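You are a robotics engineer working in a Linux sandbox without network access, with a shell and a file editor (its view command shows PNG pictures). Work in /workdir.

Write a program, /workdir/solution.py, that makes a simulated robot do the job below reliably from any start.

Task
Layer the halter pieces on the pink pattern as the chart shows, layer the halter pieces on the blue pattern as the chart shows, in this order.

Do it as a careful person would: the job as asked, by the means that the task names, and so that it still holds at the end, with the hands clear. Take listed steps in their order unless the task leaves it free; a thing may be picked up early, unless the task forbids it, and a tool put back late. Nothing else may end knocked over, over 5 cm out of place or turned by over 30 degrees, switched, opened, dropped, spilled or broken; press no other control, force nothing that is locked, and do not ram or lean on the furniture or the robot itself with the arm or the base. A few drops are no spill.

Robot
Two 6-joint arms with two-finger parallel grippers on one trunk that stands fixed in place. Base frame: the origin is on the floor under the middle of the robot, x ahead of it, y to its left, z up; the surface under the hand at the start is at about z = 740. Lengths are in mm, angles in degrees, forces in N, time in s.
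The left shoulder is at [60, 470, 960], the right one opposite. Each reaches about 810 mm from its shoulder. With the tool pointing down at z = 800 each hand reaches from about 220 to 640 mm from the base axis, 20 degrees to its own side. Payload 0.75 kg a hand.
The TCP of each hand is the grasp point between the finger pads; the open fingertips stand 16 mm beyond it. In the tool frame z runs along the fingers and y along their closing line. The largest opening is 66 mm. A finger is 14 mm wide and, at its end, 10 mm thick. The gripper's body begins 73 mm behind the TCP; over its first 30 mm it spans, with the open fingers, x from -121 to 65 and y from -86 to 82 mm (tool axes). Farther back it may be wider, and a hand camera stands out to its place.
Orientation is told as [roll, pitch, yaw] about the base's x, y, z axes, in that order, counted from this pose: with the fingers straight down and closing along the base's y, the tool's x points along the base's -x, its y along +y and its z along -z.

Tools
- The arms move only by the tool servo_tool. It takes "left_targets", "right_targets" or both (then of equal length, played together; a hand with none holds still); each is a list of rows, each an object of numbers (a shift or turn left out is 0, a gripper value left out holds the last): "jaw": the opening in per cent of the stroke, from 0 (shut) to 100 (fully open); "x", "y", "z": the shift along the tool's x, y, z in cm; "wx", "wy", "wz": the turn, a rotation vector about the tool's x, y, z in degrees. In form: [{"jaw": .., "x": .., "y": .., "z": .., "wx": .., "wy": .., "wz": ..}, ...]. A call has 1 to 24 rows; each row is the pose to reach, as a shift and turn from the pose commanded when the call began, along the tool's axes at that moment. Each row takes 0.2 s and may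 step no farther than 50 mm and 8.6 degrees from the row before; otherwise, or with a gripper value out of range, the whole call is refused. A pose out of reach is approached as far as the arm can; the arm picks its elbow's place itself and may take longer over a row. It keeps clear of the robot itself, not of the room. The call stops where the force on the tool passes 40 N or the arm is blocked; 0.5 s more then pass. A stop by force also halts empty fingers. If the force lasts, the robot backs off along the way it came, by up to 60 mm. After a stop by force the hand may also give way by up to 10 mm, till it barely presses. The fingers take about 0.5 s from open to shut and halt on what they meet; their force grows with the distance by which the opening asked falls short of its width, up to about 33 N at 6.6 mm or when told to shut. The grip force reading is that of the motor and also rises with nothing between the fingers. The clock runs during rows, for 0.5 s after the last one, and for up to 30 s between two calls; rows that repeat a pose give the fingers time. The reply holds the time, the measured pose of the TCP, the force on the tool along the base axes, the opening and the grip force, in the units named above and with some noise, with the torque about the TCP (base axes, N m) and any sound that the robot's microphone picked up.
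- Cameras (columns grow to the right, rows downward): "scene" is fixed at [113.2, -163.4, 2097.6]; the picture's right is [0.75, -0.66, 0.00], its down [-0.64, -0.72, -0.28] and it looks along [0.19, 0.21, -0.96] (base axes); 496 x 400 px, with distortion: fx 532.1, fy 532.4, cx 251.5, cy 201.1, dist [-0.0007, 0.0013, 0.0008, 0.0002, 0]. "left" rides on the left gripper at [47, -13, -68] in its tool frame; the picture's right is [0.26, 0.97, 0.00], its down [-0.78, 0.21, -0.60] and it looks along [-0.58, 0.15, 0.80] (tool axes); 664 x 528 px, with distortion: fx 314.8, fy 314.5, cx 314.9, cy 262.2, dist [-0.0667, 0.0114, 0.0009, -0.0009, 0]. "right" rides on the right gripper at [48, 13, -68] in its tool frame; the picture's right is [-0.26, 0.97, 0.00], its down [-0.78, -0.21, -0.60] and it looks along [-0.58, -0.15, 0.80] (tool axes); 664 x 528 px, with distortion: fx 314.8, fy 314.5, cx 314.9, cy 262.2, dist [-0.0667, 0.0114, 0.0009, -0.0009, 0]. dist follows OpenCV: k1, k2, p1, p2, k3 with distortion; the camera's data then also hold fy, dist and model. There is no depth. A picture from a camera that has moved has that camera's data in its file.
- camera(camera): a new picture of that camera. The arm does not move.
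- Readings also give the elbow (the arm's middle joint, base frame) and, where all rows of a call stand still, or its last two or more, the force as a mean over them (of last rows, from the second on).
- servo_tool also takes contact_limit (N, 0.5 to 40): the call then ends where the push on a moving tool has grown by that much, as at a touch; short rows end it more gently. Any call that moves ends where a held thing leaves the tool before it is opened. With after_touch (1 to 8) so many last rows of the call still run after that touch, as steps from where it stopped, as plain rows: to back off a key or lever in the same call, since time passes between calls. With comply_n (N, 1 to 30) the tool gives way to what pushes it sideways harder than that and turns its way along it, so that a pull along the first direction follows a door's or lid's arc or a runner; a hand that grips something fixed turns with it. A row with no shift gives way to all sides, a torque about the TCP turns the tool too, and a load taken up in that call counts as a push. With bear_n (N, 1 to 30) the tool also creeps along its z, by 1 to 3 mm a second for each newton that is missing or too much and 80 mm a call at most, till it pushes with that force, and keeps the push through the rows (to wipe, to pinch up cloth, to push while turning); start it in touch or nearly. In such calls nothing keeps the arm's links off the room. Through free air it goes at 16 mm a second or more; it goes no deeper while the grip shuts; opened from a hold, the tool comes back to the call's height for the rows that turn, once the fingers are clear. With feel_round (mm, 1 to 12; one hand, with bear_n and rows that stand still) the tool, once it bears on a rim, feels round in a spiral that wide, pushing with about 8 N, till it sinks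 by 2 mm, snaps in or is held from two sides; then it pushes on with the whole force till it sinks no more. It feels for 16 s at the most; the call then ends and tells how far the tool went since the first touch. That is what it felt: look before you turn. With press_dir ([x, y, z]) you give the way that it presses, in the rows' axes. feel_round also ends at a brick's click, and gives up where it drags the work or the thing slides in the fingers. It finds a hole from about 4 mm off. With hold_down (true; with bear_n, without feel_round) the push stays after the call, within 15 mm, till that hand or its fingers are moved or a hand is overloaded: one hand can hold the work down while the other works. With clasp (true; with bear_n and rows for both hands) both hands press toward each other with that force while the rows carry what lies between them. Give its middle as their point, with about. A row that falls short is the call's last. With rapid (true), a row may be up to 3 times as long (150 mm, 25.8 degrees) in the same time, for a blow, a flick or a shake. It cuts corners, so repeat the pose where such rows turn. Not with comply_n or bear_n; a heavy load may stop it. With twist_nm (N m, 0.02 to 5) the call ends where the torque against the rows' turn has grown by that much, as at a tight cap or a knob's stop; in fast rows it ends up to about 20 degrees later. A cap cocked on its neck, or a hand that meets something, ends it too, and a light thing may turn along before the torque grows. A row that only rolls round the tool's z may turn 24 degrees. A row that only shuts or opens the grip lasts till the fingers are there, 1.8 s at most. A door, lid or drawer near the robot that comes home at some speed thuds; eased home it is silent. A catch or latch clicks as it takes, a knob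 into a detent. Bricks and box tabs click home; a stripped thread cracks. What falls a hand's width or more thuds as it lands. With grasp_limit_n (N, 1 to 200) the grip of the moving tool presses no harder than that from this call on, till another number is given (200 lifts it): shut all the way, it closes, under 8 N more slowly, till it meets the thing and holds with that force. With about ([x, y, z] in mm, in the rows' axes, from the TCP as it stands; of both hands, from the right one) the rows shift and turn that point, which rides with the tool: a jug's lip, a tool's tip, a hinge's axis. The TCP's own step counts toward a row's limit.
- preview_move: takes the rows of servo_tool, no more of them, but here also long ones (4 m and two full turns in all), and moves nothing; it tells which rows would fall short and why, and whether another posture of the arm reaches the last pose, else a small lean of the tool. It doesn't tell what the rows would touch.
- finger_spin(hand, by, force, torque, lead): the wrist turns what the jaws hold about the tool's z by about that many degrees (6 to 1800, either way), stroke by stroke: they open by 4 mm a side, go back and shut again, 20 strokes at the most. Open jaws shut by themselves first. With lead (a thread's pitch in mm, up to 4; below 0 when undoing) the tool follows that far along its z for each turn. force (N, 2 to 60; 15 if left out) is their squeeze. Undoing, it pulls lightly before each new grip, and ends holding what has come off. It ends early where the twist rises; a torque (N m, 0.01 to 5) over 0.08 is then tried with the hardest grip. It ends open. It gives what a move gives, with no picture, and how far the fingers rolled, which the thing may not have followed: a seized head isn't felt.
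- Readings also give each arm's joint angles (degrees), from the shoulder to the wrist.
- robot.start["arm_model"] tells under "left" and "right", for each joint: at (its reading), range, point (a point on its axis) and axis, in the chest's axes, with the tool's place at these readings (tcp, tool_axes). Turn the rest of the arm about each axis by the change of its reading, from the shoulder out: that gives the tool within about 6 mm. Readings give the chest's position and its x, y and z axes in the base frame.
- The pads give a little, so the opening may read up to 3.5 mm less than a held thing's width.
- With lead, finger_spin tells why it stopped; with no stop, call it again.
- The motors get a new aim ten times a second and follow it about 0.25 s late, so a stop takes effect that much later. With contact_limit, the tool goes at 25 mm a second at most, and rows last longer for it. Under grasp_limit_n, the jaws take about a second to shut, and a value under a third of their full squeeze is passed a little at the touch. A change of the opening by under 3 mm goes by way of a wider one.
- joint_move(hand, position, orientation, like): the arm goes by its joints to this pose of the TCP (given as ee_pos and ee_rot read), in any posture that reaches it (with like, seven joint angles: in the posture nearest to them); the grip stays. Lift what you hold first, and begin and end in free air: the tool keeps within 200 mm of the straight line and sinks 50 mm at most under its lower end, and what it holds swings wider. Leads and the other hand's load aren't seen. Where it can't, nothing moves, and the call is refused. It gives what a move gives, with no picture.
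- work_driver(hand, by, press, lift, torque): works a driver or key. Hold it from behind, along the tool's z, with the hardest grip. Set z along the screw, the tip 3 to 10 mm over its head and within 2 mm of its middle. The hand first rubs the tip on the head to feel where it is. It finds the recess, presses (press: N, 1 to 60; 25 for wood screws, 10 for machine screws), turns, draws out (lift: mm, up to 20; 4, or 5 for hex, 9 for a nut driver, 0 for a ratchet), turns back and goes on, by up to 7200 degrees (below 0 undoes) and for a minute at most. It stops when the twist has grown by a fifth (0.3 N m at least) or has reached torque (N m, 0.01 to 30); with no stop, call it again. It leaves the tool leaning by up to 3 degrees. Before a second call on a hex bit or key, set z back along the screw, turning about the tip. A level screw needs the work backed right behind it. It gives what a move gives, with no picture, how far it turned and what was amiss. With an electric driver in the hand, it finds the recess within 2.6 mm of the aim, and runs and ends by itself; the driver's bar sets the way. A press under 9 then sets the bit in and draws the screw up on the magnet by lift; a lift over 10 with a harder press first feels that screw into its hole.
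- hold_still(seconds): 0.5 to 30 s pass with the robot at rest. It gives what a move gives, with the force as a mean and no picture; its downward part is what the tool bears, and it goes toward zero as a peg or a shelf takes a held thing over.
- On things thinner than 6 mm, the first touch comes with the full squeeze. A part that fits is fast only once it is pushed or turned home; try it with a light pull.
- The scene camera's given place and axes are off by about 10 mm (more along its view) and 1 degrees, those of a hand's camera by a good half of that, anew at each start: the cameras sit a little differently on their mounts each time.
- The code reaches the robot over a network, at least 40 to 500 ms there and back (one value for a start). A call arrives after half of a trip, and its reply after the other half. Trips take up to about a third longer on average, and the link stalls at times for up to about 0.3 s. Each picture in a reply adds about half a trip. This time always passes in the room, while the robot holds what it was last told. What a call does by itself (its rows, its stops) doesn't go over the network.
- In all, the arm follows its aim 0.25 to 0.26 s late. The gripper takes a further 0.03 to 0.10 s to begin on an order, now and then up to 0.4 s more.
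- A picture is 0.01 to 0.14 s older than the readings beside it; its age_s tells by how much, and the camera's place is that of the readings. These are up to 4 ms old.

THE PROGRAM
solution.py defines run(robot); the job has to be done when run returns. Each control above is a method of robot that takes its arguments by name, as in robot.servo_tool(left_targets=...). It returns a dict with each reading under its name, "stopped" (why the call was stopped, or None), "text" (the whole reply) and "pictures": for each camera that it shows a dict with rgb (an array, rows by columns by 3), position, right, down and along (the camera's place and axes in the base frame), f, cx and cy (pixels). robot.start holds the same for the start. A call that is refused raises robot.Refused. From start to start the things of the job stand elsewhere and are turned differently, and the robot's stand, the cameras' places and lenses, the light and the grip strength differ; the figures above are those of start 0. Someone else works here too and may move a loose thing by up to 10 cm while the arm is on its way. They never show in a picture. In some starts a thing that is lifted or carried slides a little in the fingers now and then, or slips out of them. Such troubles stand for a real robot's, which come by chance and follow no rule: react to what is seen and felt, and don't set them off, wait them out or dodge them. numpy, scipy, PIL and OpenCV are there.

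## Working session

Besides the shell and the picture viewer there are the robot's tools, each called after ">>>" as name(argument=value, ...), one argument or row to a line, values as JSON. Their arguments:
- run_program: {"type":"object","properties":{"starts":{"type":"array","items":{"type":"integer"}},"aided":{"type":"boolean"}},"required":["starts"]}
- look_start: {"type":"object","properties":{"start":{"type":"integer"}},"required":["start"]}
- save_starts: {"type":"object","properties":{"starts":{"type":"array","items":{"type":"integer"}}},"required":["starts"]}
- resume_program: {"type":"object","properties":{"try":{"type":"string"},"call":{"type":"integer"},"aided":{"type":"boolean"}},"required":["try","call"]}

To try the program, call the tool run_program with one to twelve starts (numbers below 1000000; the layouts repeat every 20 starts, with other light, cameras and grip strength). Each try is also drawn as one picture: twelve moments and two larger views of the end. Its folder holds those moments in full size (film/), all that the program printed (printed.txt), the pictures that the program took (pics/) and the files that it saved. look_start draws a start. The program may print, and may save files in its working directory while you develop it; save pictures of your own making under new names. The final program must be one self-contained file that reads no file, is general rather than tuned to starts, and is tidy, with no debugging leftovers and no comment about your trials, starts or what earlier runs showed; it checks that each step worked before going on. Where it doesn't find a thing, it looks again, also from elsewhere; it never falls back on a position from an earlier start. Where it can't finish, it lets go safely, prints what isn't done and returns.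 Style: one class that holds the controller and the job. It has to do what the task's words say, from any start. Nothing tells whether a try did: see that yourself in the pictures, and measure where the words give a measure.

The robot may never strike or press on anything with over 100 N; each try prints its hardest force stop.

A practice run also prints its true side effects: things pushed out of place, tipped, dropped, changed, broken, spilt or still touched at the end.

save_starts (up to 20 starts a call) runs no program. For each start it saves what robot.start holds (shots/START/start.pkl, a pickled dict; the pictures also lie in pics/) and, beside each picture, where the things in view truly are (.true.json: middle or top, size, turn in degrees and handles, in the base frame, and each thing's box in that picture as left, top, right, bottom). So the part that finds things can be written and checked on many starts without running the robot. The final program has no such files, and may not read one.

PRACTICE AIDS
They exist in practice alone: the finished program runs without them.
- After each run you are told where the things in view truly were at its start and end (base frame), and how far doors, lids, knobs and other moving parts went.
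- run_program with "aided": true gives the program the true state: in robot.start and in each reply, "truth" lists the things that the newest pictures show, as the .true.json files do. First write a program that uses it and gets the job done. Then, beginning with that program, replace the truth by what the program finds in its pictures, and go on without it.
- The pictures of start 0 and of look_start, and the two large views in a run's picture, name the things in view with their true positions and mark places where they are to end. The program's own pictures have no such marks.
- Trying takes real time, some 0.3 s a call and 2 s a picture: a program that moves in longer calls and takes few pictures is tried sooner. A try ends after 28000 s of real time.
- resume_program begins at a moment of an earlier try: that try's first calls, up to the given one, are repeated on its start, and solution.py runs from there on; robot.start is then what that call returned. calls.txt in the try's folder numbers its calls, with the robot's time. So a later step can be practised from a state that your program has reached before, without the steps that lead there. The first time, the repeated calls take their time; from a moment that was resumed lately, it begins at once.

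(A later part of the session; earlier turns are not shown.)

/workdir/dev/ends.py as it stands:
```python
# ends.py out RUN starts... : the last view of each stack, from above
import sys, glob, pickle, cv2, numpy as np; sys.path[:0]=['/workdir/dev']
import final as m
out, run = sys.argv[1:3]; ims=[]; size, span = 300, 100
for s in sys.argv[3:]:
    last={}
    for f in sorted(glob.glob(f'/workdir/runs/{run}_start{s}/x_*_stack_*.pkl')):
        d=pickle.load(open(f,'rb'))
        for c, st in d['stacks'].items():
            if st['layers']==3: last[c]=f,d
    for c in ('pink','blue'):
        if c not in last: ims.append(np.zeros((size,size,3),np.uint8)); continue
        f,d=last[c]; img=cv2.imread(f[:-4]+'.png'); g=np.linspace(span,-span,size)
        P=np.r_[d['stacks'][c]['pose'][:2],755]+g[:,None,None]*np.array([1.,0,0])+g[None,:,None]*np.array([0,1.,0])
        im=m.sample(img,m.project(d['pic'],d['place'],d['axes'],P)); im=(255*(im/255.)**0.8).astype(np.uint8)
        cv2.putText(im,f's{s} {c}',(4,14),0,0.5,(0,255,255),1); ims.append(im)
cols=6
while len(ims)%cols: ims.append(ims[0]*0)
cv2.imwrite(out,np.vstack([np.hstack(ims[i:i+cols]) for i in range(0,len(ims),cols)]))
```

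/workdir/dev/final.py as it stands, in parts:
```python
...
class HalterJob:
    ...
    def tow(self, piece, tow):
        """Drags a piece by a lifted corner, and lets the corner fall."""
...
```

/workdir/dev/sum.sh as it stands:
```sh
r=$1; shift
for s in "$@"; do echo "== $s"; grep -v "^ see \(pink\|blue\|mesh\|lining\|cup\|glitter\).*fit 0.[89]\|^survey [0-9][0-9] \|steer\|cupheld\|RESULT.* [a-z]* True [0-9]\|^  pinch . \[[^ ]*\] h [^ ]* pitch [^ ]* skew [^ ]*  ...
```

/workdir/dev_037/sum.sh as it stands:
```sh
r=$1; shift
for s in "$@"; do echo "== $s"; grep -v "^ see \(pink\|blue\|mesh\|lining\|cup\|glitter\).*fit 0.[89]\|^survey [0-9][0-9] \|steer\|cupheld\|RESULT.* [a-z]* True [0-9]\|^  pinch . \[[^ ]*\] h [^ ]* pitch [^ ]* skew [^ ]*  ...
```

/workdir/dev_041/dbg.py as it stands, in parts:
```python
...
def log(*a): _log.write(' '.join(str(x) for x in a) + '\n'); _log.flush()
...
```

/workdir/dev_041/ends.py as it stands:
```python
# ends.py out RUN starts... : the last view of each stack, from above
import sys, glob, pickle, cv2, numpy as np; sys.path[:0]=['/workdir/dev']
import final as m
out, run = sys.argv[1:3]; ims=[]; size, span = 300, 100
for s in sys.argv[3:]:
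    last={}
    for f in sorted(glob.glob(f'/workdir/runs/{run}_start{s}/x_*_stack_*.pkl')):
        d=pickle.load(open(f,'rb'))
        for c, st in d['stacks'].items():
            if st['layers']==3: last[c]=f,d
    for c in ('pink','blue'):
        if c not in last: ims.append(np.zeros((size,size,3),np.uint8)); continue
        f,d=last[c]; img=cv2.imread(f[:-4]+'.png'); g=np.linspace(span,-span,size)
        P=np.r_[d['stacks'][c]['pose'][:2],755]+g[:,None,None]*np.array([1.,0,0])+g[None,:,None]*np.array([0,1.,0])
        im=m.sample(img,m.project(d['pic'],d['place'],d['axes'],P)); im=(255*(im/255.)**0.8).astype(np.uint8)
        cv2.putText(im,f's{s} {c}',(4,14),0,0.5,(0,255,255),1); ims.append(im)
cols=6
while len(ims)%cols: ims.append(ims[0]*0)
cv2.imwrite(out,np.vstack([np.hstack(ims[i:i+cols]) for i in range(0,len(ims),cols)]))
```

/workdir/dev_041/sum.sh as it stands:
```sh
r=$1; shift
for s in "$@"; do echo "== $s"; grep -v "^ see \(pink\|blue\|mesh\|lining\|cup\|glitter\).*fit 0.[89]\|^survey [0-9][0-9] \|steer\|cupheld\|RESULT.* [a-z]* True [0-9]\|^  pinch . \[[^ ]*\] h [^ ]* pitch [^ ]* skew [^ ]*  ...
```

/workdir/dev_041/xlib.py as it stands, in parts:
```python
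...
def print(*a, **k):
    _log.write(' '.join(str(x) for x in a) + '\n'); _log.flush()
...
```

```bash
cd /workdir; cat runs/041_start61/log.txt | head -40 | cut -c1-200; ls runs/041_start61 | head -70; cat dev/top.py | head -40
```

```text
survey 64 [8, 8] [array([0., 0.]), array([0., 0.])] gold2 mesh2 lini2 cup2 pink1 blue1
 see pink l [308.7 141.2] 0.1 fit 0.73 top 0 t64 pic 2
 see blue r [ 309.2 -205.1] -0.0 fit 0.95 top 0 t71 pic 3
 see glitter l [309.5 314. ] -180.0 fit 0.87 top 0 t78 pic 4
  tow flip l corner 0 facing -1 bend 48.0 cost 114 to [358.6 353.3] 48.0
  there [ 0.3 -7.4] f 0.79 1.00
  there [-5.9 -9.1] f 0.55 0.90
  nopinch -0.0/2.0 +0.2/2.1 48.4
TROUBLE <run_path>.GiveUp: the gold piece has moved
survey 164 [15, 14] [array([0., 0.]), array([0., 0.])] gold2 mesh2 lini2 cup2 pink1 blue1
  corners [[-5, 9], [0, 0], [-5, 9]] [0.7, 0.98, 0.42]
 see glitter l [330.3 298.6] -65.9 fit 0.61 top 0 t164 pic 10
  tow flip l corner 0 facing -1 bend -48.0 cost 368 to [345.8 329.9] 68.5
  there [-1.1  0.4] f 0.77 1.00
  pinch l [-5.5] h 0.5 pitch 0.0 skew 0.0 o 1.8 lands 1 stops 1 +1.0/1.8
  corners [[1, 3], [7, -3], [1, -1]] [0.85, 0.43, 0.65]
 see plain l [343.4 287.6] -44.6 fit 0.48 top 0 t212 pic 13
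  tow shift l corner 0 facing 1 bend 12.0 cost 391 to [371.2 279. ] -30.4
  there [-0.2  0.8] f 0.74 0.97
  pinch l [-8.3] h 0.3 pitch 0.0 skew 0.0 o 1.5 lands 1 stops 1 +1.8/1.5
  corners [[0, -1], [-12, 11], [0, -1]] [0.99, 0.48, 0.63]
 see plain l [339.8 286.8] -155.3 fit 0.61 top 0 t263 pic 16
  tow shift l corner 0 facing -1 bend -84.0 cost 523 to [266.7 371.5] 121.6
  pinch l [-7.1] h 0.5 pitch 0.0 skew 0.0 o 2.0 lands 1 stops 1 -0.6/2.0
  corners [[15, -20], [-1, 4], [-4, 3]] [0.33, 0.86, 0.73]
 see plain l [270.5 383.6] 119.5 fit 0.26 top 0 t313 pic 19
  UNROLL 0
  SHORT  row 13 (row 13: the arm would meet the robot's body; short by 12.0 mm and 0.0 degrees)
  STOP left 334 the pose is out of reach [239.7 433.3 758.1]
  SHORT  row 1 (row 1: the arm would meet the robot's body; short by 18.0 mm and 1.0 degrees)
  STOP left 335 the pose is out of reach [239.5 433.4 758.1]
TROUBLE <run_path>.GiveUp: the left hand was stopped: the pose is out of reach
survey 377 [28, 19] [array([0., 0.]), array([0., 0.])] gold1 mesh2 lini2 cup2 pink1 blue1
survey 419 [33, 24] [array([0., 0.]), array([0., 0.])] gold1 mesh2 lini2 cup2 pink1 blue1
survey 462 [38, 29] [array([0., 0.]), array([0., 0.])] gold1 mesh2 lini2 cup2 pink1 blue1
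 see glitter r [485.9 -32.2] 179.9 fit 0.93 top 0 t462 pic 23
  tow flip r corner 0 facing -1 bend 36.0 cost 675 to [492.8 -43.1] 35.9
  pinch r [-6.7] h -0.1 pitch 0.0 skew 0.0 o 1.6 lands 1 stops 1 -0.2/1.6
 see plain r [510.1 -41.7] 34.5 fit 0.97 top 0 t507 pic 26
  tow home r corner 1 facing 1 bend -34.5 cost 354 to [308.7 141.2] 0.1
calls.txt
film
film.png
log.txt
p_001_survey.npy
p_001_survey.png
p_005_lane.npy
p_005_lane.png
p_009_survey.npy
p_009_survey.png
p_011_lane.npy
p_011_lane.png
p_014_lane.npy
p_014_lane.png
p_017_lane.npy
p_017_lane.png
p_020_survey.npy
p_020_survey.png
p_021_survey.npy
p_021_survey.png
p_022_survey.npy
p_022_survey.png
p_024_lane.npy
p_024_lane.png
p_027_lane.npy
p_027_lane.png
p_056_survey.npy
p_056_survey.png
p_057_survey.npy
p_057_survey.png
pics
printed.txt
solution.py
x_002_seepink_left.pkl
x_002_seepink_left.png
x_003_seeblue_right.pkl
x_003_seeblue_right.png
x_004_seegold_left.pkl
x_004_seegold_left.png
x_006_there_left.pkl
x_006_there_left.png
x_007_there_left.pkl
x_007_there_left.png
x_008_there_left.pkl
x_008_there_left.png
x_010_seegold_left.pkl
x_010_seegold_left.png
x_012_there_left.pkl
x_012_there_left.png
x_013_seegold_left.pkl
x_013_seegold_left.png
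x_015_there_left.pkl
x_015_there_left.png
x_016_seegold_left.pkl
x_016_seegold_left.png
x_018_there_left.pkl
x_018_there_left.png
x_019_seegold_left.pkl
x_019_seegold_left.png
x_023_seegold_right.pkl
x_023_seegold_right.png
x_025_there_right.pkl
x_025_there_right.png
x_026_seegold_right.pkl
x_026_seegold_right.png
x_028_there_right.pkl
x_028_there_right.png
x_029_stack_left.pkl
x_029_stack_left.png
x_030_seemesh_left.pkl
# top.py out cols size span files... : views from above, centred on the gold
import sys, pickle, cv2, numpy as np; sys.path[:0]=['/workdir/dev']
import final as m
out, cols, size, span = sys.argv[1], int(sys.argv[2]), int(sys.argv[3]), float(sys.argv[4]); ims=[]
for f in sys.argv[5:]:
    d=pickle.load(open(f[:-4]+'.pkl','rb')); img=cv2.imread(f[:-4]+'.png')
    ray=d['axes']@m.rays(d['pic'],[[332,264]])[0]; c=d['place']+ray*(750-d['place'][2])/ray[2]
    gs=[t for t in d['truth'] or [] if 'gold' in t['name']]
    if gs: c=np.array(min(gs,key=lambda t:np.linalg.norm(np.array(t['centre'][:2])-c[:2]))['centre'],float)
    c[2]=751; g=np.linspace(span,-span,size)
    P=c+g[:,None,None]*np.array([1.,0,0])+g[None,:,None]*np.array([0,1.,0])
    im=m.sample(img,m.project(d['pic'],d['place'],d['axes'],P)); im=(255*(im/255.)**0.8).astype(np.uint8)
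    cv2.putText(im,f.split('/')[-2][4:].replace('start','s')+' '+f.split('/')[-1][2:14],(4,14),0,0.45,(0,255,255),1); ims.append(im)
while len(ims)%cols: ims.append(ims[0]*0)
cv2.imwrite(out,np.vstack([np.hstack(ims[i:i+cols]) for i in range(0,len(ims),cols)]))
```

```bash
cd /workdir; sh dev/sum.sh 041 60 63 67 68 70 72 73 75 76 79 2>&1 | cut -c1-120
```

```text
== 60
 tow flip l 0 facing -1 bend 48.0
 see plain l [407.7 494. ] 48.9 fit 0.98 t122 pic 7
 tow home l -1 facing 1 bend -48.9
LIES pink plain 1, 1|6, 5|1, 8 0.79 0.94 ptp 0.6 pic 10
LIES pink mesh -1, -4|-1, -1|-2, -5 0.77 0.81 ptp 1.0 pic 20
LIES pink lining 2, 3|-3, -11|2, -12 0.64 0.66 ptp 0.9 pic 31
 stroke [-51. 41.] [2. 6.9]
LIES pink lining -6, 12|-10, -6|6, -5 0.66 0.77 ptp 7.0 pic 32
 stroke [43.1 8.7] [ 4.3 -8.5]
LIES pink lining 0, 5|-10, -7|4, -5 0.65 0.77 ptp 9.9 pic 33
 stroke [-56.9 45.5] [6.8 4.8]
LIES pink lining 1, 2|0, -2|2, -3 0.68 0.81 ptp 1.3 pic 34
RESULT pink cup True [-2.1 -0.9] 0.4 f 0.93 t456
 tow flip l 0 facing -1 bend 0.0
 pinch l [-7.3] h 0.1 o 1.6 +1.0/2.0 +0.1/1.6
 see plain l [488.2 120.5] -0.8 fit 0.95 t521 pic 45
 tow home l -1 facing 1 bend 0.7
LIES blue plain -1, 4|1, 4|1, 6 0.75 0.89 ptp 0.5 pic 48
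LIES blue mesh 3, 0|4, 1|3, -2 0.83 0.89 ptp 2.4 pic 58
LIES blue lining -2, 5|5, 3|4, -3 0.71 0.64 ptp 6.2 pic 69
RESULT blue cup True [-0.2 -0.1] 0.1 f 0.95 t771
== 63
 see pink l [309.9 138.9] 0.0 fit 0.76 t64 pic 2
 tow flip l 0 facing -1 bend 48.0
 there [ 1.4 -4.7] f 0.96 1.00
 there [-2.6 -4.7] f 0.76 1.00
 nopinch +1.7/1.9 -3.0/1.8 +0.5/2.0 29.8
TROUBLE GiveUp: the fingers got no firm hold of the gold piece
survey 180 [15, 14] [array([0., 0.]), array([0., 0.])] gold2 mesh2 lini2 cup2 pink1 blue1
 see glitter l [329.2 331.4] 57.1 fit 0.70 t180 pic 10
 tow flip l -1 facing -1 bend -36.0
 see plain l [329.1 288.5] -165.3 fit 0.89 t229 pic 13
 tow shift l 0 facing -1 bend -72.0
 s 2, -21|-4, 3|-16, 7 [0.69, 0.99, 0.62]
 see plain l [270.1 370.2] 128.1 fit 0.27 t275 pic 16
 tow shift l 1 facing 1 bend -12.0
 GRIPSTOP stopped in row 1 (left hand): the force on the tool passed its limit at 41 N (the readings are from after the 
 see plain l [252.3 347. ] 114.8 fit 0.82 t333 pic 19
 tow home l -1 facing 1 bend -114.8
LIES pink plain 1, -11|8, -2|1, 3 0.61 0.89 ptp 1.3 pic 22
 stroke [-42.4 47.9] [-7.9 2.3]
LIES pink plain -4, -2|-1, -2|1, 2 0.63 0.88 ptp 0.7 pic 23
LIES pink mesh 2, 3|3, 4|-1, 3 0.87 0.90 ptp 1.7 pic 33
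LIES pink lining -4, -9|-2, -9|-2, -9 0.81 0.87 ptp 1.5 pic 51
RESULT pink cup True [ 0.9 -1.1] -0.4 f 0.96 t655
 tow flip r 0 facing -1 bend 12.0
 there [ 6.3 -1.5] f 0.97 1.00
 pinch r [-5.1] h -0.2 o 1.3 +1.4/1.6 -1.4/2.0 +0.5/1.3
 see plain r [384.6 -55.6] 11.9 fit 0.97 t731 pic 63
 tow home r -1 facing 1 bend -11.9
LIES blue plain -4, 3|-4, 0|0, 3 0.70 0.94 ptp 1.6 pic 66
LIES blue mesh 0, -1|2, 3|-1, 0 0.85 0.83 ptp 2.2 pic 76
LIES blue lining 0, 1|2, 2|2, -3 0.75 0.87 ptp 3.4 pic 86
RESULT blue cup True [-1.6 -0.7] -0.3 f 0.95 t990
== 67
 see pink l [311.6 288.4] -0.0 fit 0.79 t65 pic 2
 tow flip l 0 facing -1 bend 48.0
 pinch l [-7.8] h 0.5 o 1.7 +1.5/1.7 -0.1/1.7
 see plain l [369.3 490.1] 49.2 fit 0.95 t138 pic 8
 tow home l -1 facing 1 bend -49.2
LIES pink plain 3, -3|6, 1|3, 3 0.70 0.86 ptp 1.2 pic 11
LIES pink mesh 1, -2|2, 0|-1, 0 0.86 0.83 ptp 2.0 pic 21
LIES pink lining 0, 2|1, 3|-3, 2 0.89 0.73 ptp 1.8 pic 31
RESULT pink cup True [-0.9 -0.9] 0.5 f 0.96 t384
 tow flip l 0 facing -1 bend 0.0
 see plain l [431.4 103.5] 2.4 fit 0.98 t429 pic 41
 tow home l -1 facing 1 bend -2.5
LIES blue plain -1, -1|1, -3|2, 1 0.68 0.94 ptp 0.8 pic 44
LIES blue mesh 0, -1|1, 1|0, -1 0.94 0.93 ptp 2.2 pic 54
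LIES blue lining 0, -1|1, 0|0, 0 0.88 0.90 ptp 0.3 pic 65
RESULT blue cup True [1.1 1.7] -0.0 f 0.95 t687
== 68
 tow flip l 0 facing -1 bend 48.0
 pinch l [-8.1] h 0.0 o 1.8 +1.1/2.1 -0.8/1.8
 s -66, -22|3, 2|1, 1 [0.41, 1.0, 0.99]
 see plain l [376.7 365.6] 49.6 fit 0.44 t134 pic 8
 UNROLL 0
 see plain l [379. 364.2] 47.9 fit 0.95 t155 pic 9
 tow home l -1 facing 1 bend -47.9
LIES pink plain 0, 3|1, 0|2, 3 0.72 0.89 ptp 0.3 pic 12
LIES pink mesh 1, 2|1, 3|-1, 2 0.91 0.87 ptp 1.1 pic 22
LIES pink lining 1, 3|0, 3|-1, 2 0.86 0.88 ptp 0.7 pic 33
RESULT pink cup True [-2.3 0.9] 1.3 f 0.96 t392
 tow flip r 0 facing -1 bend 12.0
 see plain r [404.8 -56.8] 14.5 fit 0.97 t437 pic 43
 tow home r -1 facing 1 bend -14.5
 there [1.8 2.6] f 0.98 1.00
 pinch r [-7.5] h -0.3 o 1.6 -2.6/1.2 -1.1/1.6
LIES blue plain -1, 1|6, -1|22, 5 0.46 0.77 ptp 17.6 pic 47
RESULT blue gold False 508
 s -12, -12|0, -2|3, 3 [0.94, 0.97, 0.89]
 see plain r [ 325.3 -197.2] 5.0 fit 0.56 t508 pic 48
 tow shift r 0 facing 1 bend 84.0
 see plain l [377. 21.9] 81.5 fit 0.92 t560 pic 51
 tow home r -1 facing 1 bend -81.5
LIES blue plain 1, 5|2, 0|5, 4 0.69 0.96 ptp 0.9 pic 54
LIES blue mesh -1, 0|1, 3|-1, 0 0.87 0.87 ptp 1.5 pic 64
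LIES blue lining 2, -3|2, 4|-2, 1 0.76 0.90 ptp 2.0 pic 74
RESULT blue cup True [0.7 0.4] -0.7 f 0.96 t811
== 70
 tow flip l 0 facing -1 bend 48.0
 see plain l [353.8 361.4] 47.7 fit 0.95 t140 pic 7
 tow home l -1 facing 1 bend -47.8
 there [-1.4 0.6] f 0.70 0.92
 pinch l [-6.1] h -0.7 o 1.5 +2.8/1.6 +1.8/1.5
LIES pink plain -1, -6|2, -3|0, -1 0.73 0.94 ptp 0.9 pic 11
LIES pink mesh 2, 2|3, 4|0, 3 0.93 0.88 ptp 1.4 pic 21
LIES pink lining 1, 2|1, -2|3, -3 0.75 0.79 ptp 1.4 pic 31
RESULT pink cup True [ 0.6 -1.5] 1.7 f 0.87 t460
 tow flip r 0 facing -1 bend 12.0
 there [-7.5 -1. ] f 0.53 0.93
 pinch r [-5.9] h 0.2 o 1.9 -1.8/1.8 +0.8/1.8 +1.0/1.9
 see plain r [413.4 -66.1] 9.6 fit 0.93 t551 pic 43
 tow shift r 1 facing 1 bend 12.0
 see plain r [387.3 -48.6] 17.8 fit 0.87 t604 pic 46
 tow home r -1 facing 1 bend -17.9
LIES blue plain -6, 15|-13, -4|0, 13 0.49 0.75 ptp 7.4 pic 49
RESULT blue gold False 660
 s -2, -1|0, -1|-7, 15 [0.95, 0.74, 0.74]
 see plain r [ 306.3 -198.6] 7.8 fit 0.56 t660 pic 50
 tow shift r 0 facing 1 bend 72.0
 see plain l [354.7 31.8] 79.5 fit 0.84 t721 pic 53
 tow home r -1 facing 1 bend -79.5
LIES blue plain 2, -13|12, -2|-1, 2 0.68 0.90 ptp 0.5 pic 56
 stroke [-39.6 47.7] [-11.6 2.1]
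LIES blue plain -6, -5|0, -3|-4, 1 0.61 0.91 ptp 0.2 pic 57
LIES blue mesh 2, 1|-1, 1|2, -2 0.76 0.74 ptp 1.1 pic 67
LIES blue lining 1, 0|0, 1|1, 0 0.83 0.84 ptp 1.8 pic 77
RESULT blue cup True [1.3 1.3] 0.2 f 0.96 t1015
== 72
 see pink l [305.8 238.2] 0.1 fit 0.75 t73 pic 2
 tow flip l 0 facing -1 bend 48.0
 GRIPSTOP stopped in row 1 (left hand): the force on the tool passed its limit at 48 N (the readings are from after the 
 there [ 2.5 -7.8] f 0.91 1.00
 pinch l [-5.5] h -0.3 o 2.0 +2.1/1.7 +2.6/2.0
 see plain l [363.1 441. ] 47.3 fit 0.95 t172 pic 8
 tow home l -1 facing 1 bend -47.2
LIES pink plain -1, 0|1, -1|1, 3 0.67 0.93 ptp 1.0 pic 11
LIES pink mesh 3, 2|1, 2|0, 0 0.77 0.89 ptp 1.0 pic 21
survey 367 [19, 15] [array([0., 0.]), array([0., 0.])] gold1 mesh1 lini2 cup2 pink0 blue1
LIES pink lining -3, -2|0, 0|-2, 0 0.80 0.71 ptp 0.5 pic 32
RESULT pink cup True [ 1.6 -0.5] -0.8 f 0.96 t518
 tow flip l 0 facing -1 bend 0.0
 see plain l [425.4 66.4] -0.5 fit 0.98 t568 pic 42
 tow home l -1 facing 1 bend 0.5
LIES blue plain -1, -2|3, 1|0, 4 0.74 0.95 ptp 0.5 pic 45
LIES blue mesh 3, -1|5, 6|-1, 4 0.80 0.84 ptp 0.9 pic 54
LIES blue lining 1, -2|2, 0|2, -2 0.95 0.92 ptp 1.7 pic 64
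RESULT blue cup True [-0.5 -1.7] -0.3 f 0.94 t848
== 73
 tow flip l 0 facing -1 bend 48.0
 see plain l [360.9 347.4] 49.1 fit 0.98 t125 pic 7
 tow home l -1 facing 1 bend -49.2
LIES pink plain 3, 2|6, 3|4, 4 0.84 0.98 ptp 1.5 pic 10
LIES pink mesh 2, 2|2, 5|0, 4 0.95 0.98 ptp 0.2 pic 20
LIES pink lining 4, -1|1, 5|0, 3 0.82 0.89 ptp 1.9 pic 30
RESULT pink cup True [-0.1 -2.5] 0.6 f 0.96 t392
 tow flip r 0 facing -1 bend 12.0
 see plain r [397.2 -37. ] 12.4 fit 0.98 t448 pic 40
 tow home r -1 facing 1 bend -12.5
LIES blue plain -1, -1|4, 4|-1, 7 0.72 0.97 ptp 0.5 pic 43
LIES blue mesh 0, 0|2, 2|0, 0 0.89 0.89 ptp 2.1 pic 53
LIES blue lining 0, -1|-3, -4|2, -5 0.91 0.87 ptp 3.7 pic 63
RESULT blue cup True [2.9 2.8] 0.5 f 0.95 t712
== 75
 tow flip l 0 facing -1 bend 48.0
 pinch l [-8.1] h -0.6 o 1.7 +1.4/1.6 -0.5/1.7
 see plain l [416.5 447. ] 42.3 fit 0.92 t145 pic 8
 tow home l -1 facing 1 bend -42.4
LIES pink plain 2, 12|-2, 3|8, 5 0.82 0.91 ptp 0.5 pic 11
 stroke [-42.7 -45.1] [-7.7 -5.1]
LIES pink plain -5, 5|-7, -3|1, 0 0.76 0.83 ptp 0.4 pic 12
LIES pink mesh -1, 4|0, 5|-2, 3 0.94 0.90 ptp 2.1 pic 22
LIES pink lining -1, 3|0, 4|0, 0 0.85 0.95 ptp 2.1 pic 32
RESULT pink cup True [-3.2 -0.8] 3.2 f 0.95 t444
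 tow flip l 0 facing -1 bend 12.0
 there [5.7 6.6] f 0.92 1.00
 pinch l [-7.7] h 0.0 o 2.2 -0.8/2.2 +0.3/2.1 -1.1/2.2
 s -73, 34|1, 0|0, 1 [0.53, 0.99, 0.99]
 see plain l [469. 48.8] 7.6 fit 0.51 t537 pic 44
 UNROLL 0
 s -13, -6|7, 3|0, 0 [0.5, 0.99, 0.99]
 see plain l [492.8 51.7] 31.6 fit 0.52 t558 pic 45
 tow shift l 1 facing -1 bend 0.0
 s 3, -33|-1, 0|1, 7 [0.71, 0.99, 0.71]
 see plain l [401.5 95.5] 140.3 fit 0.51 t617 pic 48
 tow shift l 1 facing 1 bend -60.0
 see plain l [358.1 39.7] -39.4 fit 0.77 t677 pic 51
 tow shift l 0 facing 1 bend 60.0
 see plain l [439.8 75.4] 21.3 fit 0.87 t732 pic 54
 tow home r -1 facing 1 bend -21.3
LIES blue plain -2, 7|0, 6|1, 9 0.71 0.96 ptp 1.6 pic 57
 stroke [-48.2 -41.8] [-0.9 -9.1]
LIES blue plain -7, -5|-3, -6|-3, -2 0.66 0.94 ptp 1.4 pic 58
LIES blue mesh -1, -1|-2, 2|-1, -1 0.74 0.86 ptp 0.4 pic 68
LIES blue lining 3, -2|4, 1|3, -1 0.90 0.91 ptp 2.6 pic 79
RESULT blue cup True [-1.5 -1.4] 0.5 f 0.96 t1026
== 76
 tow shift l 1 facing 1 bend 0.0
 tow flip l 0 facing -1 bend 84.0
 see plain l [292.8 363.6] 87.0 fit 0.97 t170 pic 10
 tow shift l 1 facing 1 bend -12.0
 see plain l [280.6 364.2] 73.8 fit 0.90 t224 pic 13
 tow home l -1 facing 1 bend -73.7
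LIES pink plain 2, -4|5, -3|2, 2 0.73 0.95 ptp 0.8 pic 16
LIES pink mesh -1, -1|-1, -3|1, -4 0.94 0.96 ptp 0.9 pic 22
LIES pink lining 0, 3|3, 7|-2, 6 0.94 0.90 ptp 2.3 pic 29
RESULT pink cup True [-1.6 0.8] -0.7 f 0.95 t453
 tow flip r 0 facing -1 bend -36.0
 see plain l [461.3 -2.1] -32.7 fit 0.98 t502 pic 39
 tow home r -1 facing 1 bend 32.7
LIES blue plain 1, -9|9, 3|-2, 6 0.75 0.88 ptp 1.8 pic 42
 stroke [-42.2 53.3] [-8.7 -3.4]
LIES blue plain -5, -5|-2, -3|-4, 1 0.70 0.91 ptp 0.9 pic 43
LIES blue mesh 0, 0|-2, -3|4, -6 0.82 0.88 ptp 2.7 pic 50
LIES blue lining 1, -1|-4, -7|5, -9 0.80 0.81 ptp 1.6 pic 57
RESULT blue cup True [-1.1 1.3] -0.0 f 0.93 t776
== 79
 tow shift l 1 facing 1 bend 0.0
 tow flip l 0 facing -1 bend 72.0
 s -8, -32|0, 0|0, 4 [0.42, 0.99, 0.99]
 see plain l [309. 353.4] 68.8 fit 0.51 t156 pic 10
 UNROLL 0
 see plain l [306.8 354.9] 70.5 fit 0.96 t181 pic 11
 tow home l -1 facing 1 bend -70.4
LIES pink plain 2, 3|3, -1|5, 2 0.72 0.95 ptp 2.4 pic 14
LIES pink mesh 0, 0|4, 7|-5, 6 0.93 0.86 ptp 0.5 pic 21
LIES pink lining 2, 2|-2, -2|0, -4 0.79 0.86 ptp 1.1 pic 29
RESULT pink cup True [-1.7 -0.6] 0.1 f 0.83 t393
 tow flip r 0 facing -1 bend -36.0
 see plain l [462.6 5.7] -41.8 fit 0.96 t438 pic 39
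 tow home r -1 facing 1 bend 41.7
LIES blue plain 3, -12|12, 2|0, 4 0.79 0.94 ptp 3.3 pic 42
 stroke [-39.4 52.1] [-11.8 -2.3]
LIES blue plain -3, -3|1, 0|-1, 3 0.72 0.93 ptp 2.6 pic 43
LIES blue mesh 1, 0|0, 1|3, -2 0.82 0.91 ptp 2.1 pic 49
LIES blue lining -3, 0|-4, -3|-1, -4 0.92 0.88 ptp 1.1 pic 55
RESULT blue cup True [0.7 1.4] -0.5 f 0.83 t686
```

```bash
cd /workdir; python dev/top.py tmp/a.png 5 330 150 runs/041_start61/x_00[4678]*.png runs/041_start61/x_01[02369]*.png runs/041_start61/x_018*.png; cat runs/041_start62/log.txt | head -36 | cut -c1-200; ls runs/041_start62/*.png | head -40 | xargs -n1 basename | tr '\n' ' '
```

```text
survey 67 [8, 8] [array([0., 0.]), array([0., 0.])] gold2 mesh3 lini2 cup2 pink1 blue1
 see pink l [312.2 290.5] -0.0 fit 0.89 top 0 t67 pic 2
 see blue r [312.3 -55.5] -0.1 fit 0.93 top 0 t74 pic 3
 see glitter l [312.6 463.7] 180.0 fit 0.95 top 0 t81 pic 4
  tow flip l corner 0 facing -1 bend 48.0 cost 141 to [361.8 503. ] 48.0
  there [ 4.5 -3.8] f 0.89 1.00
  there [9.3 1.9] f 0.86 1.00
  nopinch -2.3/2.2 -0.7/2.1 +1.9/2.0 30.0
TROUBLE <run_path>.GiveUp: the fingers got no firm hold of the gold piece
survey 209 [15, 13] [array([0., 0.]), array([0., 0.])] gold2 mesh3 lini2 cup2 pink1 blue1
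 see glitter l [290.8 461.2] -179.4 fit 0.88 top 0 t209 pic 10
  tow flip l corner -1 facing -1 bend -12.0 cost 616 to [272.2 437. ] 104.2
  pinch l [-5.7] h -0.4 pitch 0.0 skew 0.0 o 1.9 lands 2 stops 1 +0.8/1.9
  corners [[8, -4], [0, 0], [-2, 1]] [0.95, 0.92, 0.86]
 see plain l [271.2 437.6] 103.9 fit 0.64 top 0 t265 pic 13
  tow home l corner -1 facing 1 bend -103.9 cost 221 to [312.2 290.5] -0.0
  nopinch -2.5/0.7 29.6
TROUBLE <run_path>.GiveUp: the fingers got no firm hold of the gold piece
survey 358 [24, 17] [array([0., 0.]), array([0., 0.])] gold2 mesh3 lini2 cup2 pink1 blue1
  corners [[7, -4], [-1, 1], [-2, 1]] [0.94, 0.85, 0.78]
 see plain l [272.9 438.3] 105.3 fit 0.60 top 0 t358 pic 17
  tow shift l corner 0 facing 1 bend -24.0 cost 306 to [302.3 500. ] 76.6
  pinch l [-6.7] h -0.2 pitch 0.0 skew 0.0 o 1.8 lands 1 stops 1 +0.2/1.8
  corners [[-1, -6], [0, -1], [0, 0]] [0.95, 0.98, 0.9]
 see plain l [302.  506.3] 73.8 fit 0.69 top 0 t418 pic 20
  tow home l corner -1 facing 1 bend -73.8 cost 95 to [312.2 290.5] -0.0
  pinch l [-7.7] h -0.3 pitch 0.0 skew 0.0 o 1.8 lands 1 stops 1 +1.2/1.8
LIES pink plain [[1, -10], [10, 0], [-1, 3]] f whole 0.74 0.91 ptp 0.7 rim 0.63  pic 23
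  stroke [-41.2  49.7] [-9.6  0.2]
LIES pink plain [[3, 110], [28, 51], [43, 53]] f whole 0.25 0.51 ptp 14.3 rim 0.77  pic 24
RESULT pink gold False 508
TROUBLE <run_path>.GiveUp: the gold piece is not where it was
survey 571 [39, 21] [array([0., 0.]), array([0., 0.])] gold4 mesh3 lini3 cup2 pink1 blue1
TROUBLE <run_path>.GiveUp: the gold piece is not where it was
survey 635 [48, 25] [array([0., 0.]), array([0., 0.])] gold4 mesh3 lini3 cup2 pink1 blue1
TROUBLE <run_path>.GiveUp: the gold piece is not where it was
film.png p_001_survey.png p_005_lane.png p_009_survey.png p_011_lane.png p_014_lane.png p_016_survey.png p_018_lane.png p_021_lane.png p_026_survey.png p_028_survey.png p_030_survey.png p_032_survey.png p_034_survey.png x_002_seepink_left.png x_003_seeblue_right.png x_004_seegold_left.png x_006_there_left.png x_007_there_left.png x_008_there_left.png x_010_seegold_left.png x_012_there_left.png x_013_seegold_left.png x_015_there_left.png x_017_seegold_left.png x_019_there_left.png x_020_seegold_left.png x_022_there_left.png x_023_stack_left.png x_024_stack_left.png x_025_seegold_left.png x_027_seegold_left.png x_029_seegold_left.png x_031_seegold_left.png x_033_seegold_left.png 
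```

View /workdir/tmp/a.png

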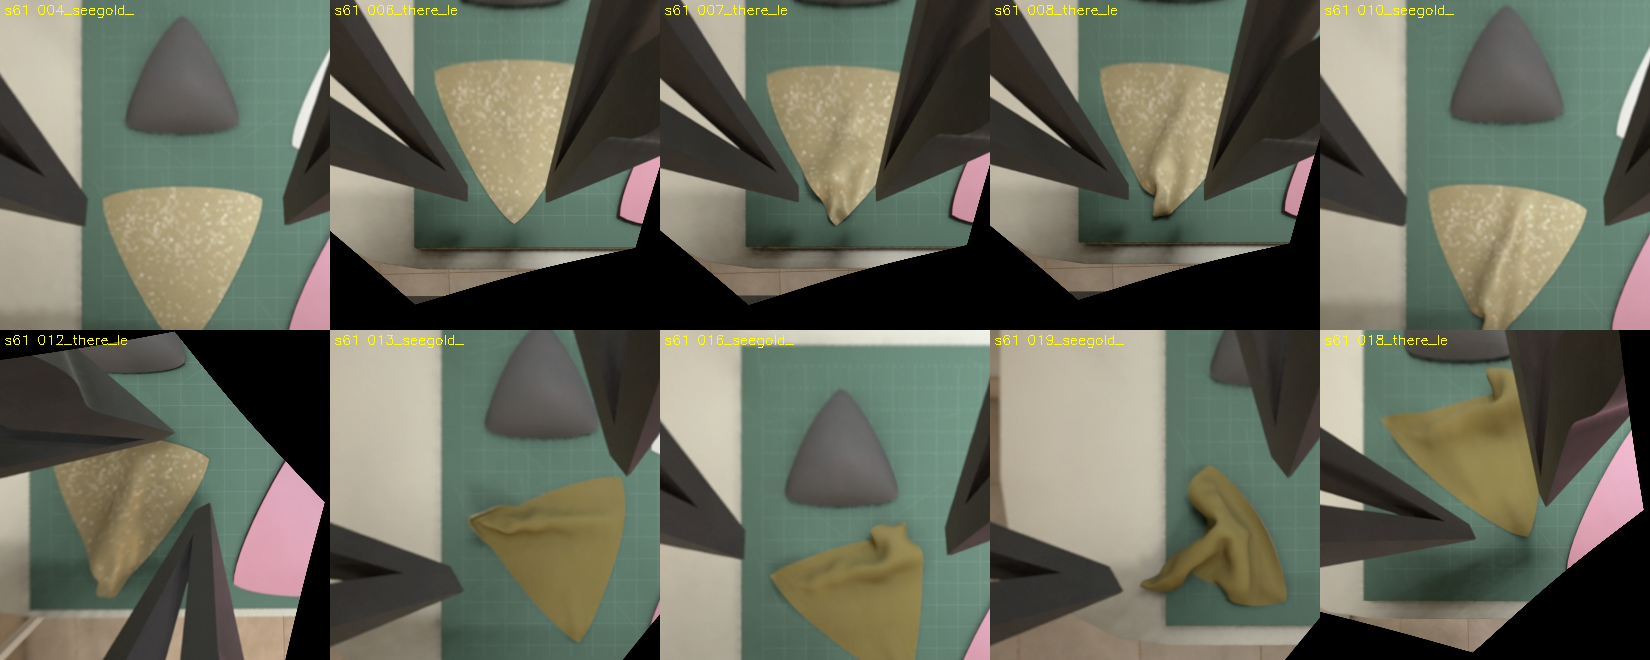

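```bash
cd /workdir; python dev/top.py tmp/a.png 4 380 170 runs/041_start62/x_00[8]*.png runs/041_start62/x_01[037]*.png runs/041_start62/x_02[0345]*.png; grep -n "" runs/041_start62/calls.txt | awk -F: '$1>0' | sed -n '1,3p'; awk '{print}' runs/041_start62/calls.txt | grep -n " 49[0-9]\.\| 50[0-9]\.\| 48[0-9]\." | cut -c1-160 | head -50
```

```text
1:1 2.6 s servo_tool
2:2 5.1 s servo_tool
3:3 5.4 s camera
281:281 481.8 s servo_tool
282:282 483.0 s servo_tool
283:283 484.1 s servo_tool
284:284 485.5 s servo_tool
285:285 486.7 s servo_tool
286:286 487.6 s servo_tool
287:287 488.6 s servo_tool
288:288 489.5 s servo_tool
289:289 490.5 s servo_tool
290:290 491.4 s servo_tool
291:291 492.4 s servo_tool
292:292 493.3 s servo_tool
293:293 494.3 s servo_tool
294:294 495.3 s servo_tool
295:295 496.2 s servo_tool
296:296 497.2 s servo_tool
297:297 498.2 s servo_tool
298:298 499.1 s servo_tool
299:299 500.0 s servo_tool
300:300 501.0 s servo_tool
301:301 502.0 s servo_tool
302:302 502.9 s servo_tool
303:303 503.9 s servo_tool
304:304 505.6 s servo_tool
305:305 508.6 s servo_tool
306:306 508.9 s camera
```

View /workdir/tmp/a.png

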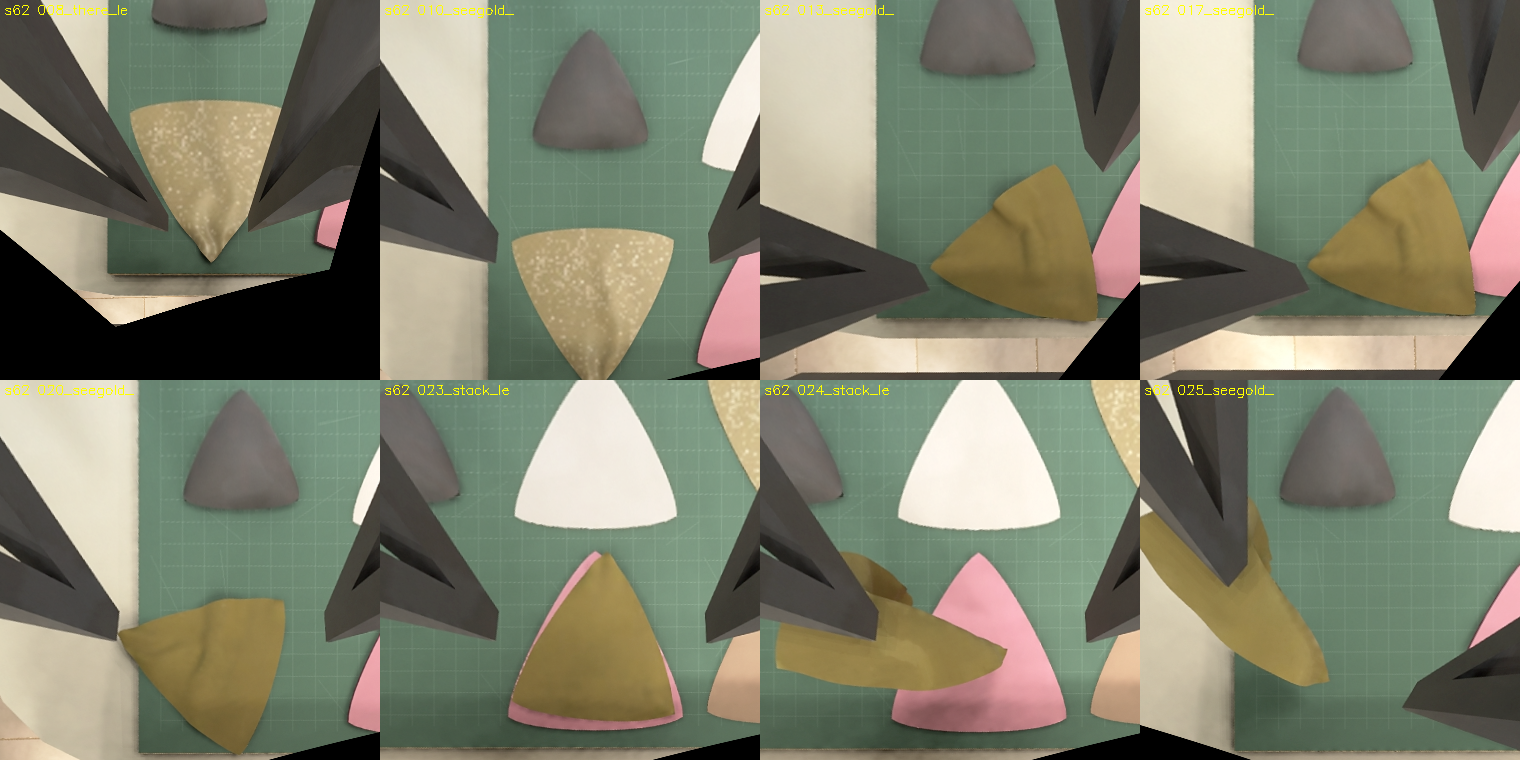

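```bash
cd /workdir; python dev/ends.py tmp/a.png 041 60 63 67 68 70 72 73 75 76 79; cat > tmp/towstat.py <<'E'
import re,glob,numpy as np,sys
rows=[]
for f in sorted(glob.glob('/workdir/runs/0[34][0-9]_start*/log.txt')):
    r=int(f.split('/')[-2][:3])
    if r<35: continue
    L=open(f).read().split('\n'); tow=None; pin=None
    for l in L:
        m=re.match(r'  tow (\w+) (\w) corner (-?\d) facing (-?\d) bend (\S+) cost (\S+)',l)
        if m: tow=m.groups() if m.group(1)=='home' else None
        m=re.match(r'  pinch \w \[\s*(\S+?)\s*\].* skew (\S+) o (\S+)',l)
        if m: pin=m.groups()
        m=re.match(r'LIES (\w+) plain (\[\[.*?\]\])',l)
        if m and tow:
            c=np.array(eval(m.group(2)),float); rot=np.degrees(((c[0,1]-c[1:,1].mean())/138*1+(c[2,0]-c[1,0])/146)/2); 
            ptp=re.search(r'ptp (\S+)',l)
            print(f.split('/')[-2],m.group(1),tow[1:],pin,c.mean(0).round(1),'rot',round(rot,1),'max',round(np.linalg.norm(c,axis=1).max()),ptp and ptp.group(1)); tow=None
E
python tmp/towstat.py | awk '{$1=$1};1' | cut -c1-150; grep -h "^  stroke" runs/03[0-9]_*/log.txt runs/04*/log.txt | wc -l
```

```text
035_start23 blue ('r', '-1', '1', '-14.7', '103') ('-12.7', '0.0', '1.8') [-4.7 5. ] rot -3.8 max 17 None
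035_start26 blue ('r', '-1', '1', '-14.0', '29') ('-6.9', '0.0', '1.6') [2. 2.7] rot 0.3 max 5 None
035_start32 blue ('l', '-1', '1', '0.7', '84') ('-6.1', '0.0', '1.8') [ 3.7 -4.7] rot -0.0 max 7 None
035_start35 blue ('l', '-1', '1', '7.6', '104') ('-6.9', '0.0', '2.1') [ 2. -6.7] rot -0.9 max 9 None
035_start36 blue ('r', '-1', '1', '38.5', '196') ('-5.5', '0.0', '1.9') [ 2. -5.3] rot -7.8 max 34 None
037_start40 pink ('l', '-1', '1', '-49.9', '41') ('-7.9', '0.0', '1.5') [-0.7 -0.3] rot -0.2 max 2 None
037_start40 blue ('l', '-1', '1', '-1.9', '89') ('-5.9', '0.0', '1.7') [-0.7 1.3] rot 2.5 max 7 None
037_start41 pink ('l', '-1', '1', '-3.0', '151') ('-6.2', '0.0', '1.6') [-4. 1.3] rot 3.4 max 8 None
037_start41 blue ('r', '-1', '1', '-10.6', '29') ('-6.', '0.0', '1.4') [2. 1.7] rot 2.7 max 6 None
037_start42 pink ('l', '-1', '1', '-50.2', '42') ('-5.5', '0.0', '1.5') [-4.3 -1.7] rot 3.0 max 9 None
037_start42 blue ('l', '-1', '1', '-4.3', '33') ('-7.6', '0.0', '1.7') [ 5.3 -2.7] rot 4.4 max 16 None
037_start43 pink ('l', '-1', '1', '-49.2', '40') ('-7.3', '0.0', '1.7') [-4.3 -5. ] rot -2.1 max 9 None
037_start43 blue ('r', '-1', '1', '-15.2', '64') ('-6.1', '0.0', '1.3') [-1.7 2.7] rot 1.9 max 6 None
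037_start47 pink ('l', '-1', '1', '-50.0', '41') ('-6.3', '0.0', '1.7') [ 0. -4.3] rot -0.0 max 5 None
037_start47 blue ('l', '-1', '1', '0.3', '30') ('-7.3', '0.0', '1.5') [0. 0.3] rot 0.1 max 2 None
037_start50 pink ('l', '-1', '1', '-49.7', '44') ('-5.4', '0.0', '1.2') [ 0. -1.7] rot -1.3 max 4 None
037_start50 blue ('r', '-1', '1', '-13.0', '50') ('-7.7', '0.0', '1.5') [-4. -0.7] rot 1.0 max 6 None
037_start52 pink ('l', '-1', '1', '-47.3', '75') ('-6.2', '0.0', '1.1') [ 4.7 -2.3] rot -0.9 max 7 None
037_start52 blue ('l', '-1', '1', '4.5', '65') ('-4.8', '0.0', '1.4') [-3.3 -1.7] rot 5.3 max 12 None
037_start55 pink ('l', '-1', '1', '-47.0', '43') ('-6.6', '0.0', '1.7') [1.3 2. ] rot -1.4 max 4 None
037_start55 blue ('l', '-1', '1', '-11.1', '192') ('-5.', '0.0', '1.8') [-3.3 -0.7] rot 3.4 max 9 None
037_start56 pink ('l', '-1', '1', '-85.6', '174') ('-10.9', '0.0', '2.0') [-4. -0.7] rot -0.4 max 6 None
037_start56 blue ('r', '-1', '1', '47.8', '112') ('-7.6', '0.0', '1.4') [-2.3 2.7] rot 6.6 max 14 None
037_start59 pink ('l', '-1', '1', '-56.7', '48') ('-5.4', '0.0', '1.4') [ 0.3 -4.7] rot 0.9 max 7 None
037_start59 blue ('r', '-1', '1', '38.2', '124') ('-6.1', '0.0', '1.5') [-1.3 -1. ] rot 2.6 max 6 None
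039_start42 blue ('l', '-1', '1', '21.9', '42') ('-6.3', '0.0', '1.4') [2. 0.7] rot -3.3 max 6 None
040_start0 pink ('l', '-1', '1', '-53.8', '175') ('-10.1', '0.0', '1.5') [3.7 4. ] rot 3.4 max 13 12.9
040_start0 pink ('l', '-1', '1', '-78.5', '67') ('-5.7', '0.0', '1.4') [5.3 5.7] rot -2.4 max 17 12.7
040_start0 pink ('l', '-1', '1', '-99.6', '243') ('-7.5', '0.0', '1.7') [2. 0.] rot -3.9 max 8 1.0
040_start1 pink ('l', '-1', '1', '-45.2', '82') ('-11.3', '0.0', '1.4') [0.3 6.7] rot 3.8 max 12 7.1
040_start12 pink ('l', '-1', '1', '-45.6', '52') ('-10.9', '0.0', '1.8') [-0.7 4.3] rot 7.6 max 14 8.5
040_start12 pink ('l', '-1', '1', '-88.7', '184') ('-7.4', '0.0', '1.5') [4. 1.] rot -2.7 max 8 1.1
040_start15 pink ('l', '-1', '1', '-45.2', '52') ('-10.6', '0.0', '2.3') [ 30.7 -11.7] rot 3.1 max 40 4.4
040_start15 pink ('l', '-1', '-1', '-55.7', '1016') ('-7.1', '0.0', '1.9') [-4. -2.3] rot 6.9 max 21 3.6
040_start16 pink ('l', '-1', '1', '-84.7', '226') ('-7.8', '0.0', '1.7') [ 5.7 -6.7] rot -6.9 max 18 1.1
040_start19 pink ('l', '-1', '1', '-82.8', '153') ('-9.8', '0.0', '1.8') [10.7 0. ] rot -2.5 max 13 9.9
040_start2 pink ('l', '-1', '1', '-51.7', '51') ('-11.2', '0.0', '1.3') [8.7 5.7] rot 7.1 max 26 14.0
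040_start2 pink ('l', '-1', '1', '-93.3', '181') ('-6.4', '0.0', '1.4') [ 1.7 -2.3] rot -3.1 max 8 0.3
040_start22 pink ('l', '-1', '1', '-46.8', '43') ('-11.6', '0.0', '1.6') [3. 6.3] rot -0.0 max 14 11.2
040_start22 pink ('l', '-1', '1', '-100.0', '171') ('-7.5', '0.0', '1.4') [-1.7 -1.7] rot -2.1 max 7 0.4
040_start3 pink ('l', '-1', '1', '-48.2', '47') ('-8.6', '0.0', '1.6') [4. 4.3] rot 4.6 max 15 8.7
040_start3 pink ('l', '-1', '1', '-71.2', '220') ('-6.', '0.0', '1.4') [1.7 0.7] rot -2.1 max 5 0.4
040_start4 pink ('l', '-1', '1', '-49.6', '39') ('-9.8', '0.0', '1.5') [7.3 4. ] rot 4.5 max 22 12.8
040_start5 pink ('l', '-1', '1', '-39.9', '122') ('-11.', '0.0', '1.9') [6.7 9.3] rot 5.9 max 22 11.2
040_start5 pink ('l', '-1', '1', '43.1', '322') ('-6.4', '0.0', '1.6') [-3.7 3. ] rot 1.6 max 8 1.1
040_start7 pink ('l', '-1', '1', '-50.2', '43') ('-10.2', '0.0', '1.6') [2.3 6.7] rot 4.0 max 15 8.8
040_start7 pink ('l', '-1', '1', '-100.5', '212') ('-7.4', '0.0', '1.6') [ 2.3 -0.7] rot -2.8 max 6 1.5
041_start60 pink ('l', '-1', '1', '-48.9', '53') ('-7.3', '0.0', '1.7') [2.7 4.7] rot -2.1 max 8 0.6
041_start60 blue ('l', '-1', '1', '0.7', '44') ('-5.5', '0.0', '1.8') [0.3 4.7] rot -0.2 max 6 0.5
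041_start61 pink ('r', '1', '1', '-34.5', '354') ('-6.7', '-0.0', '1.7') [-1. 0.7] rot -1.0 max 4 0.5
041_start62 pink ('l', '-1', '1', '-73.8', '95') ('-7.7', '0.0', '1.8') [ 3.3 -2.3] rot -4.5 max 10 0.7
041_start63 pink ('l', '-1', '1', '-114.8', '150') ('-5.2', '0.0', '1.7') [ 3.3 -3.3] rot -3.8 max 11 1.3
041_start63 blue ('r', '-1', '1', '-11.9', '23') ('-4.8', '0.0', '1.5') [-2.7 2. ] rot 1.1 max 5 1.6
041_start67 pink ('l', '-1', '1', '-49.2', '45') ('-7.2', '0.0', '1.3') [4. 0.3] rot -1.6 max 6 1.2
041_start67 blue ('l', '-1', '1', '-2.5', '79') ('-6.8', '0.0', '1.6') [ 0.7 -1. ] rot 0.2 max 3 0.8
041_start68 pink ('l', '-1', '1', '-47.9', '106') ('-7.8', '0.0', '1.3') [1. 2.] rot 0.5 max 4 0.3
041_start68 blue ('r', '-1', '1', '-14.5', '66') ('-7.5', '0.0', '1.6') [9. 1.7] rot 2.9 max 23 17.6
041_start68 blue ('r', '-1', '1', '-81.5', '170') ('-7.4', '0.0', '1.2') [2.7 3. ] rot 1.2 max 6 0.9
041_start70 pink ('l', '-1', '1', '-47.8', '43') ('-6.1', '0.0', '1.5') [ 0.3 -3.3] rot -1.2 max 6 0.9
041_start70 blue ('r', '-1', '1', '-17.9', '22') ('-5.4', '0.0', '1.5') [-6.3 8. ] rot 4.7 max 16 7.4
041_start70 blue ('r', '-1', '1', '-79.5', '119') ('-6.', '0.0', '1.8') [ 4.3 -4.3] rot -5.2 max 13 0.5
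041_start72 pink ('l', '-1', '1', '-47.2', '34') ('-6.9', '0.0', '1.6') [0.3 0.7] rot -0.2 max 3 1.0
041_start72 blue ('l', '-1', '1', '0.5', '60') ('-7.5', '0.0', '1.8') [0.7 1. ] rot -1.5 max 4 0.5
041_start73 pink ('l', '-1', '1', '-49.2', '43') ('-6.', '0.0', '1.3') [4.3 3. ] rot -0.7 max 7 1.5
041_start73 blue ('r', '-1', '1', '-12.5', '24') ('-7.5', '0.0', '1.7') [0.7 3.3] rot -2.3 max 7 0.5
041_start75 pink ('l', '-1', '1', '-42.4', '54') ('-5.7', '0.0', '1.5') [2.7 6.7] rot 3.6 max 12 0.5
041_start75 blue ('r', '-1', '1', '-21.3', '39') ('-5.5', '0.0', '1.4') [-0.3 7.3] rot 0.1 max 9 1.6
041_start76 pink ('l', '-1', '1', '-73.7', '74') ('-7.1', '0.0', '1.9') [ 3. -1.7] rot -1.3 max 6 0.8
041_start76 blue ('r', '-1', '1', '32.7', '133') ('-8.3', '0.0', '1.7') [2.7 0. ] rot -5.0 max 9 1.8
041_start79 pink ('l', '-1', '1', '-70.4', '151') ('-6.3', '0.0', '1.4') [3.3 1.3] rot 0.9 max 5 2.4
041_start79 blue ('r', '-1', '1', '41.7', '112') ('-7.2', '0.0', '1.6') [ 5. -2.] rot -5.5 max 12 3.3
100
```

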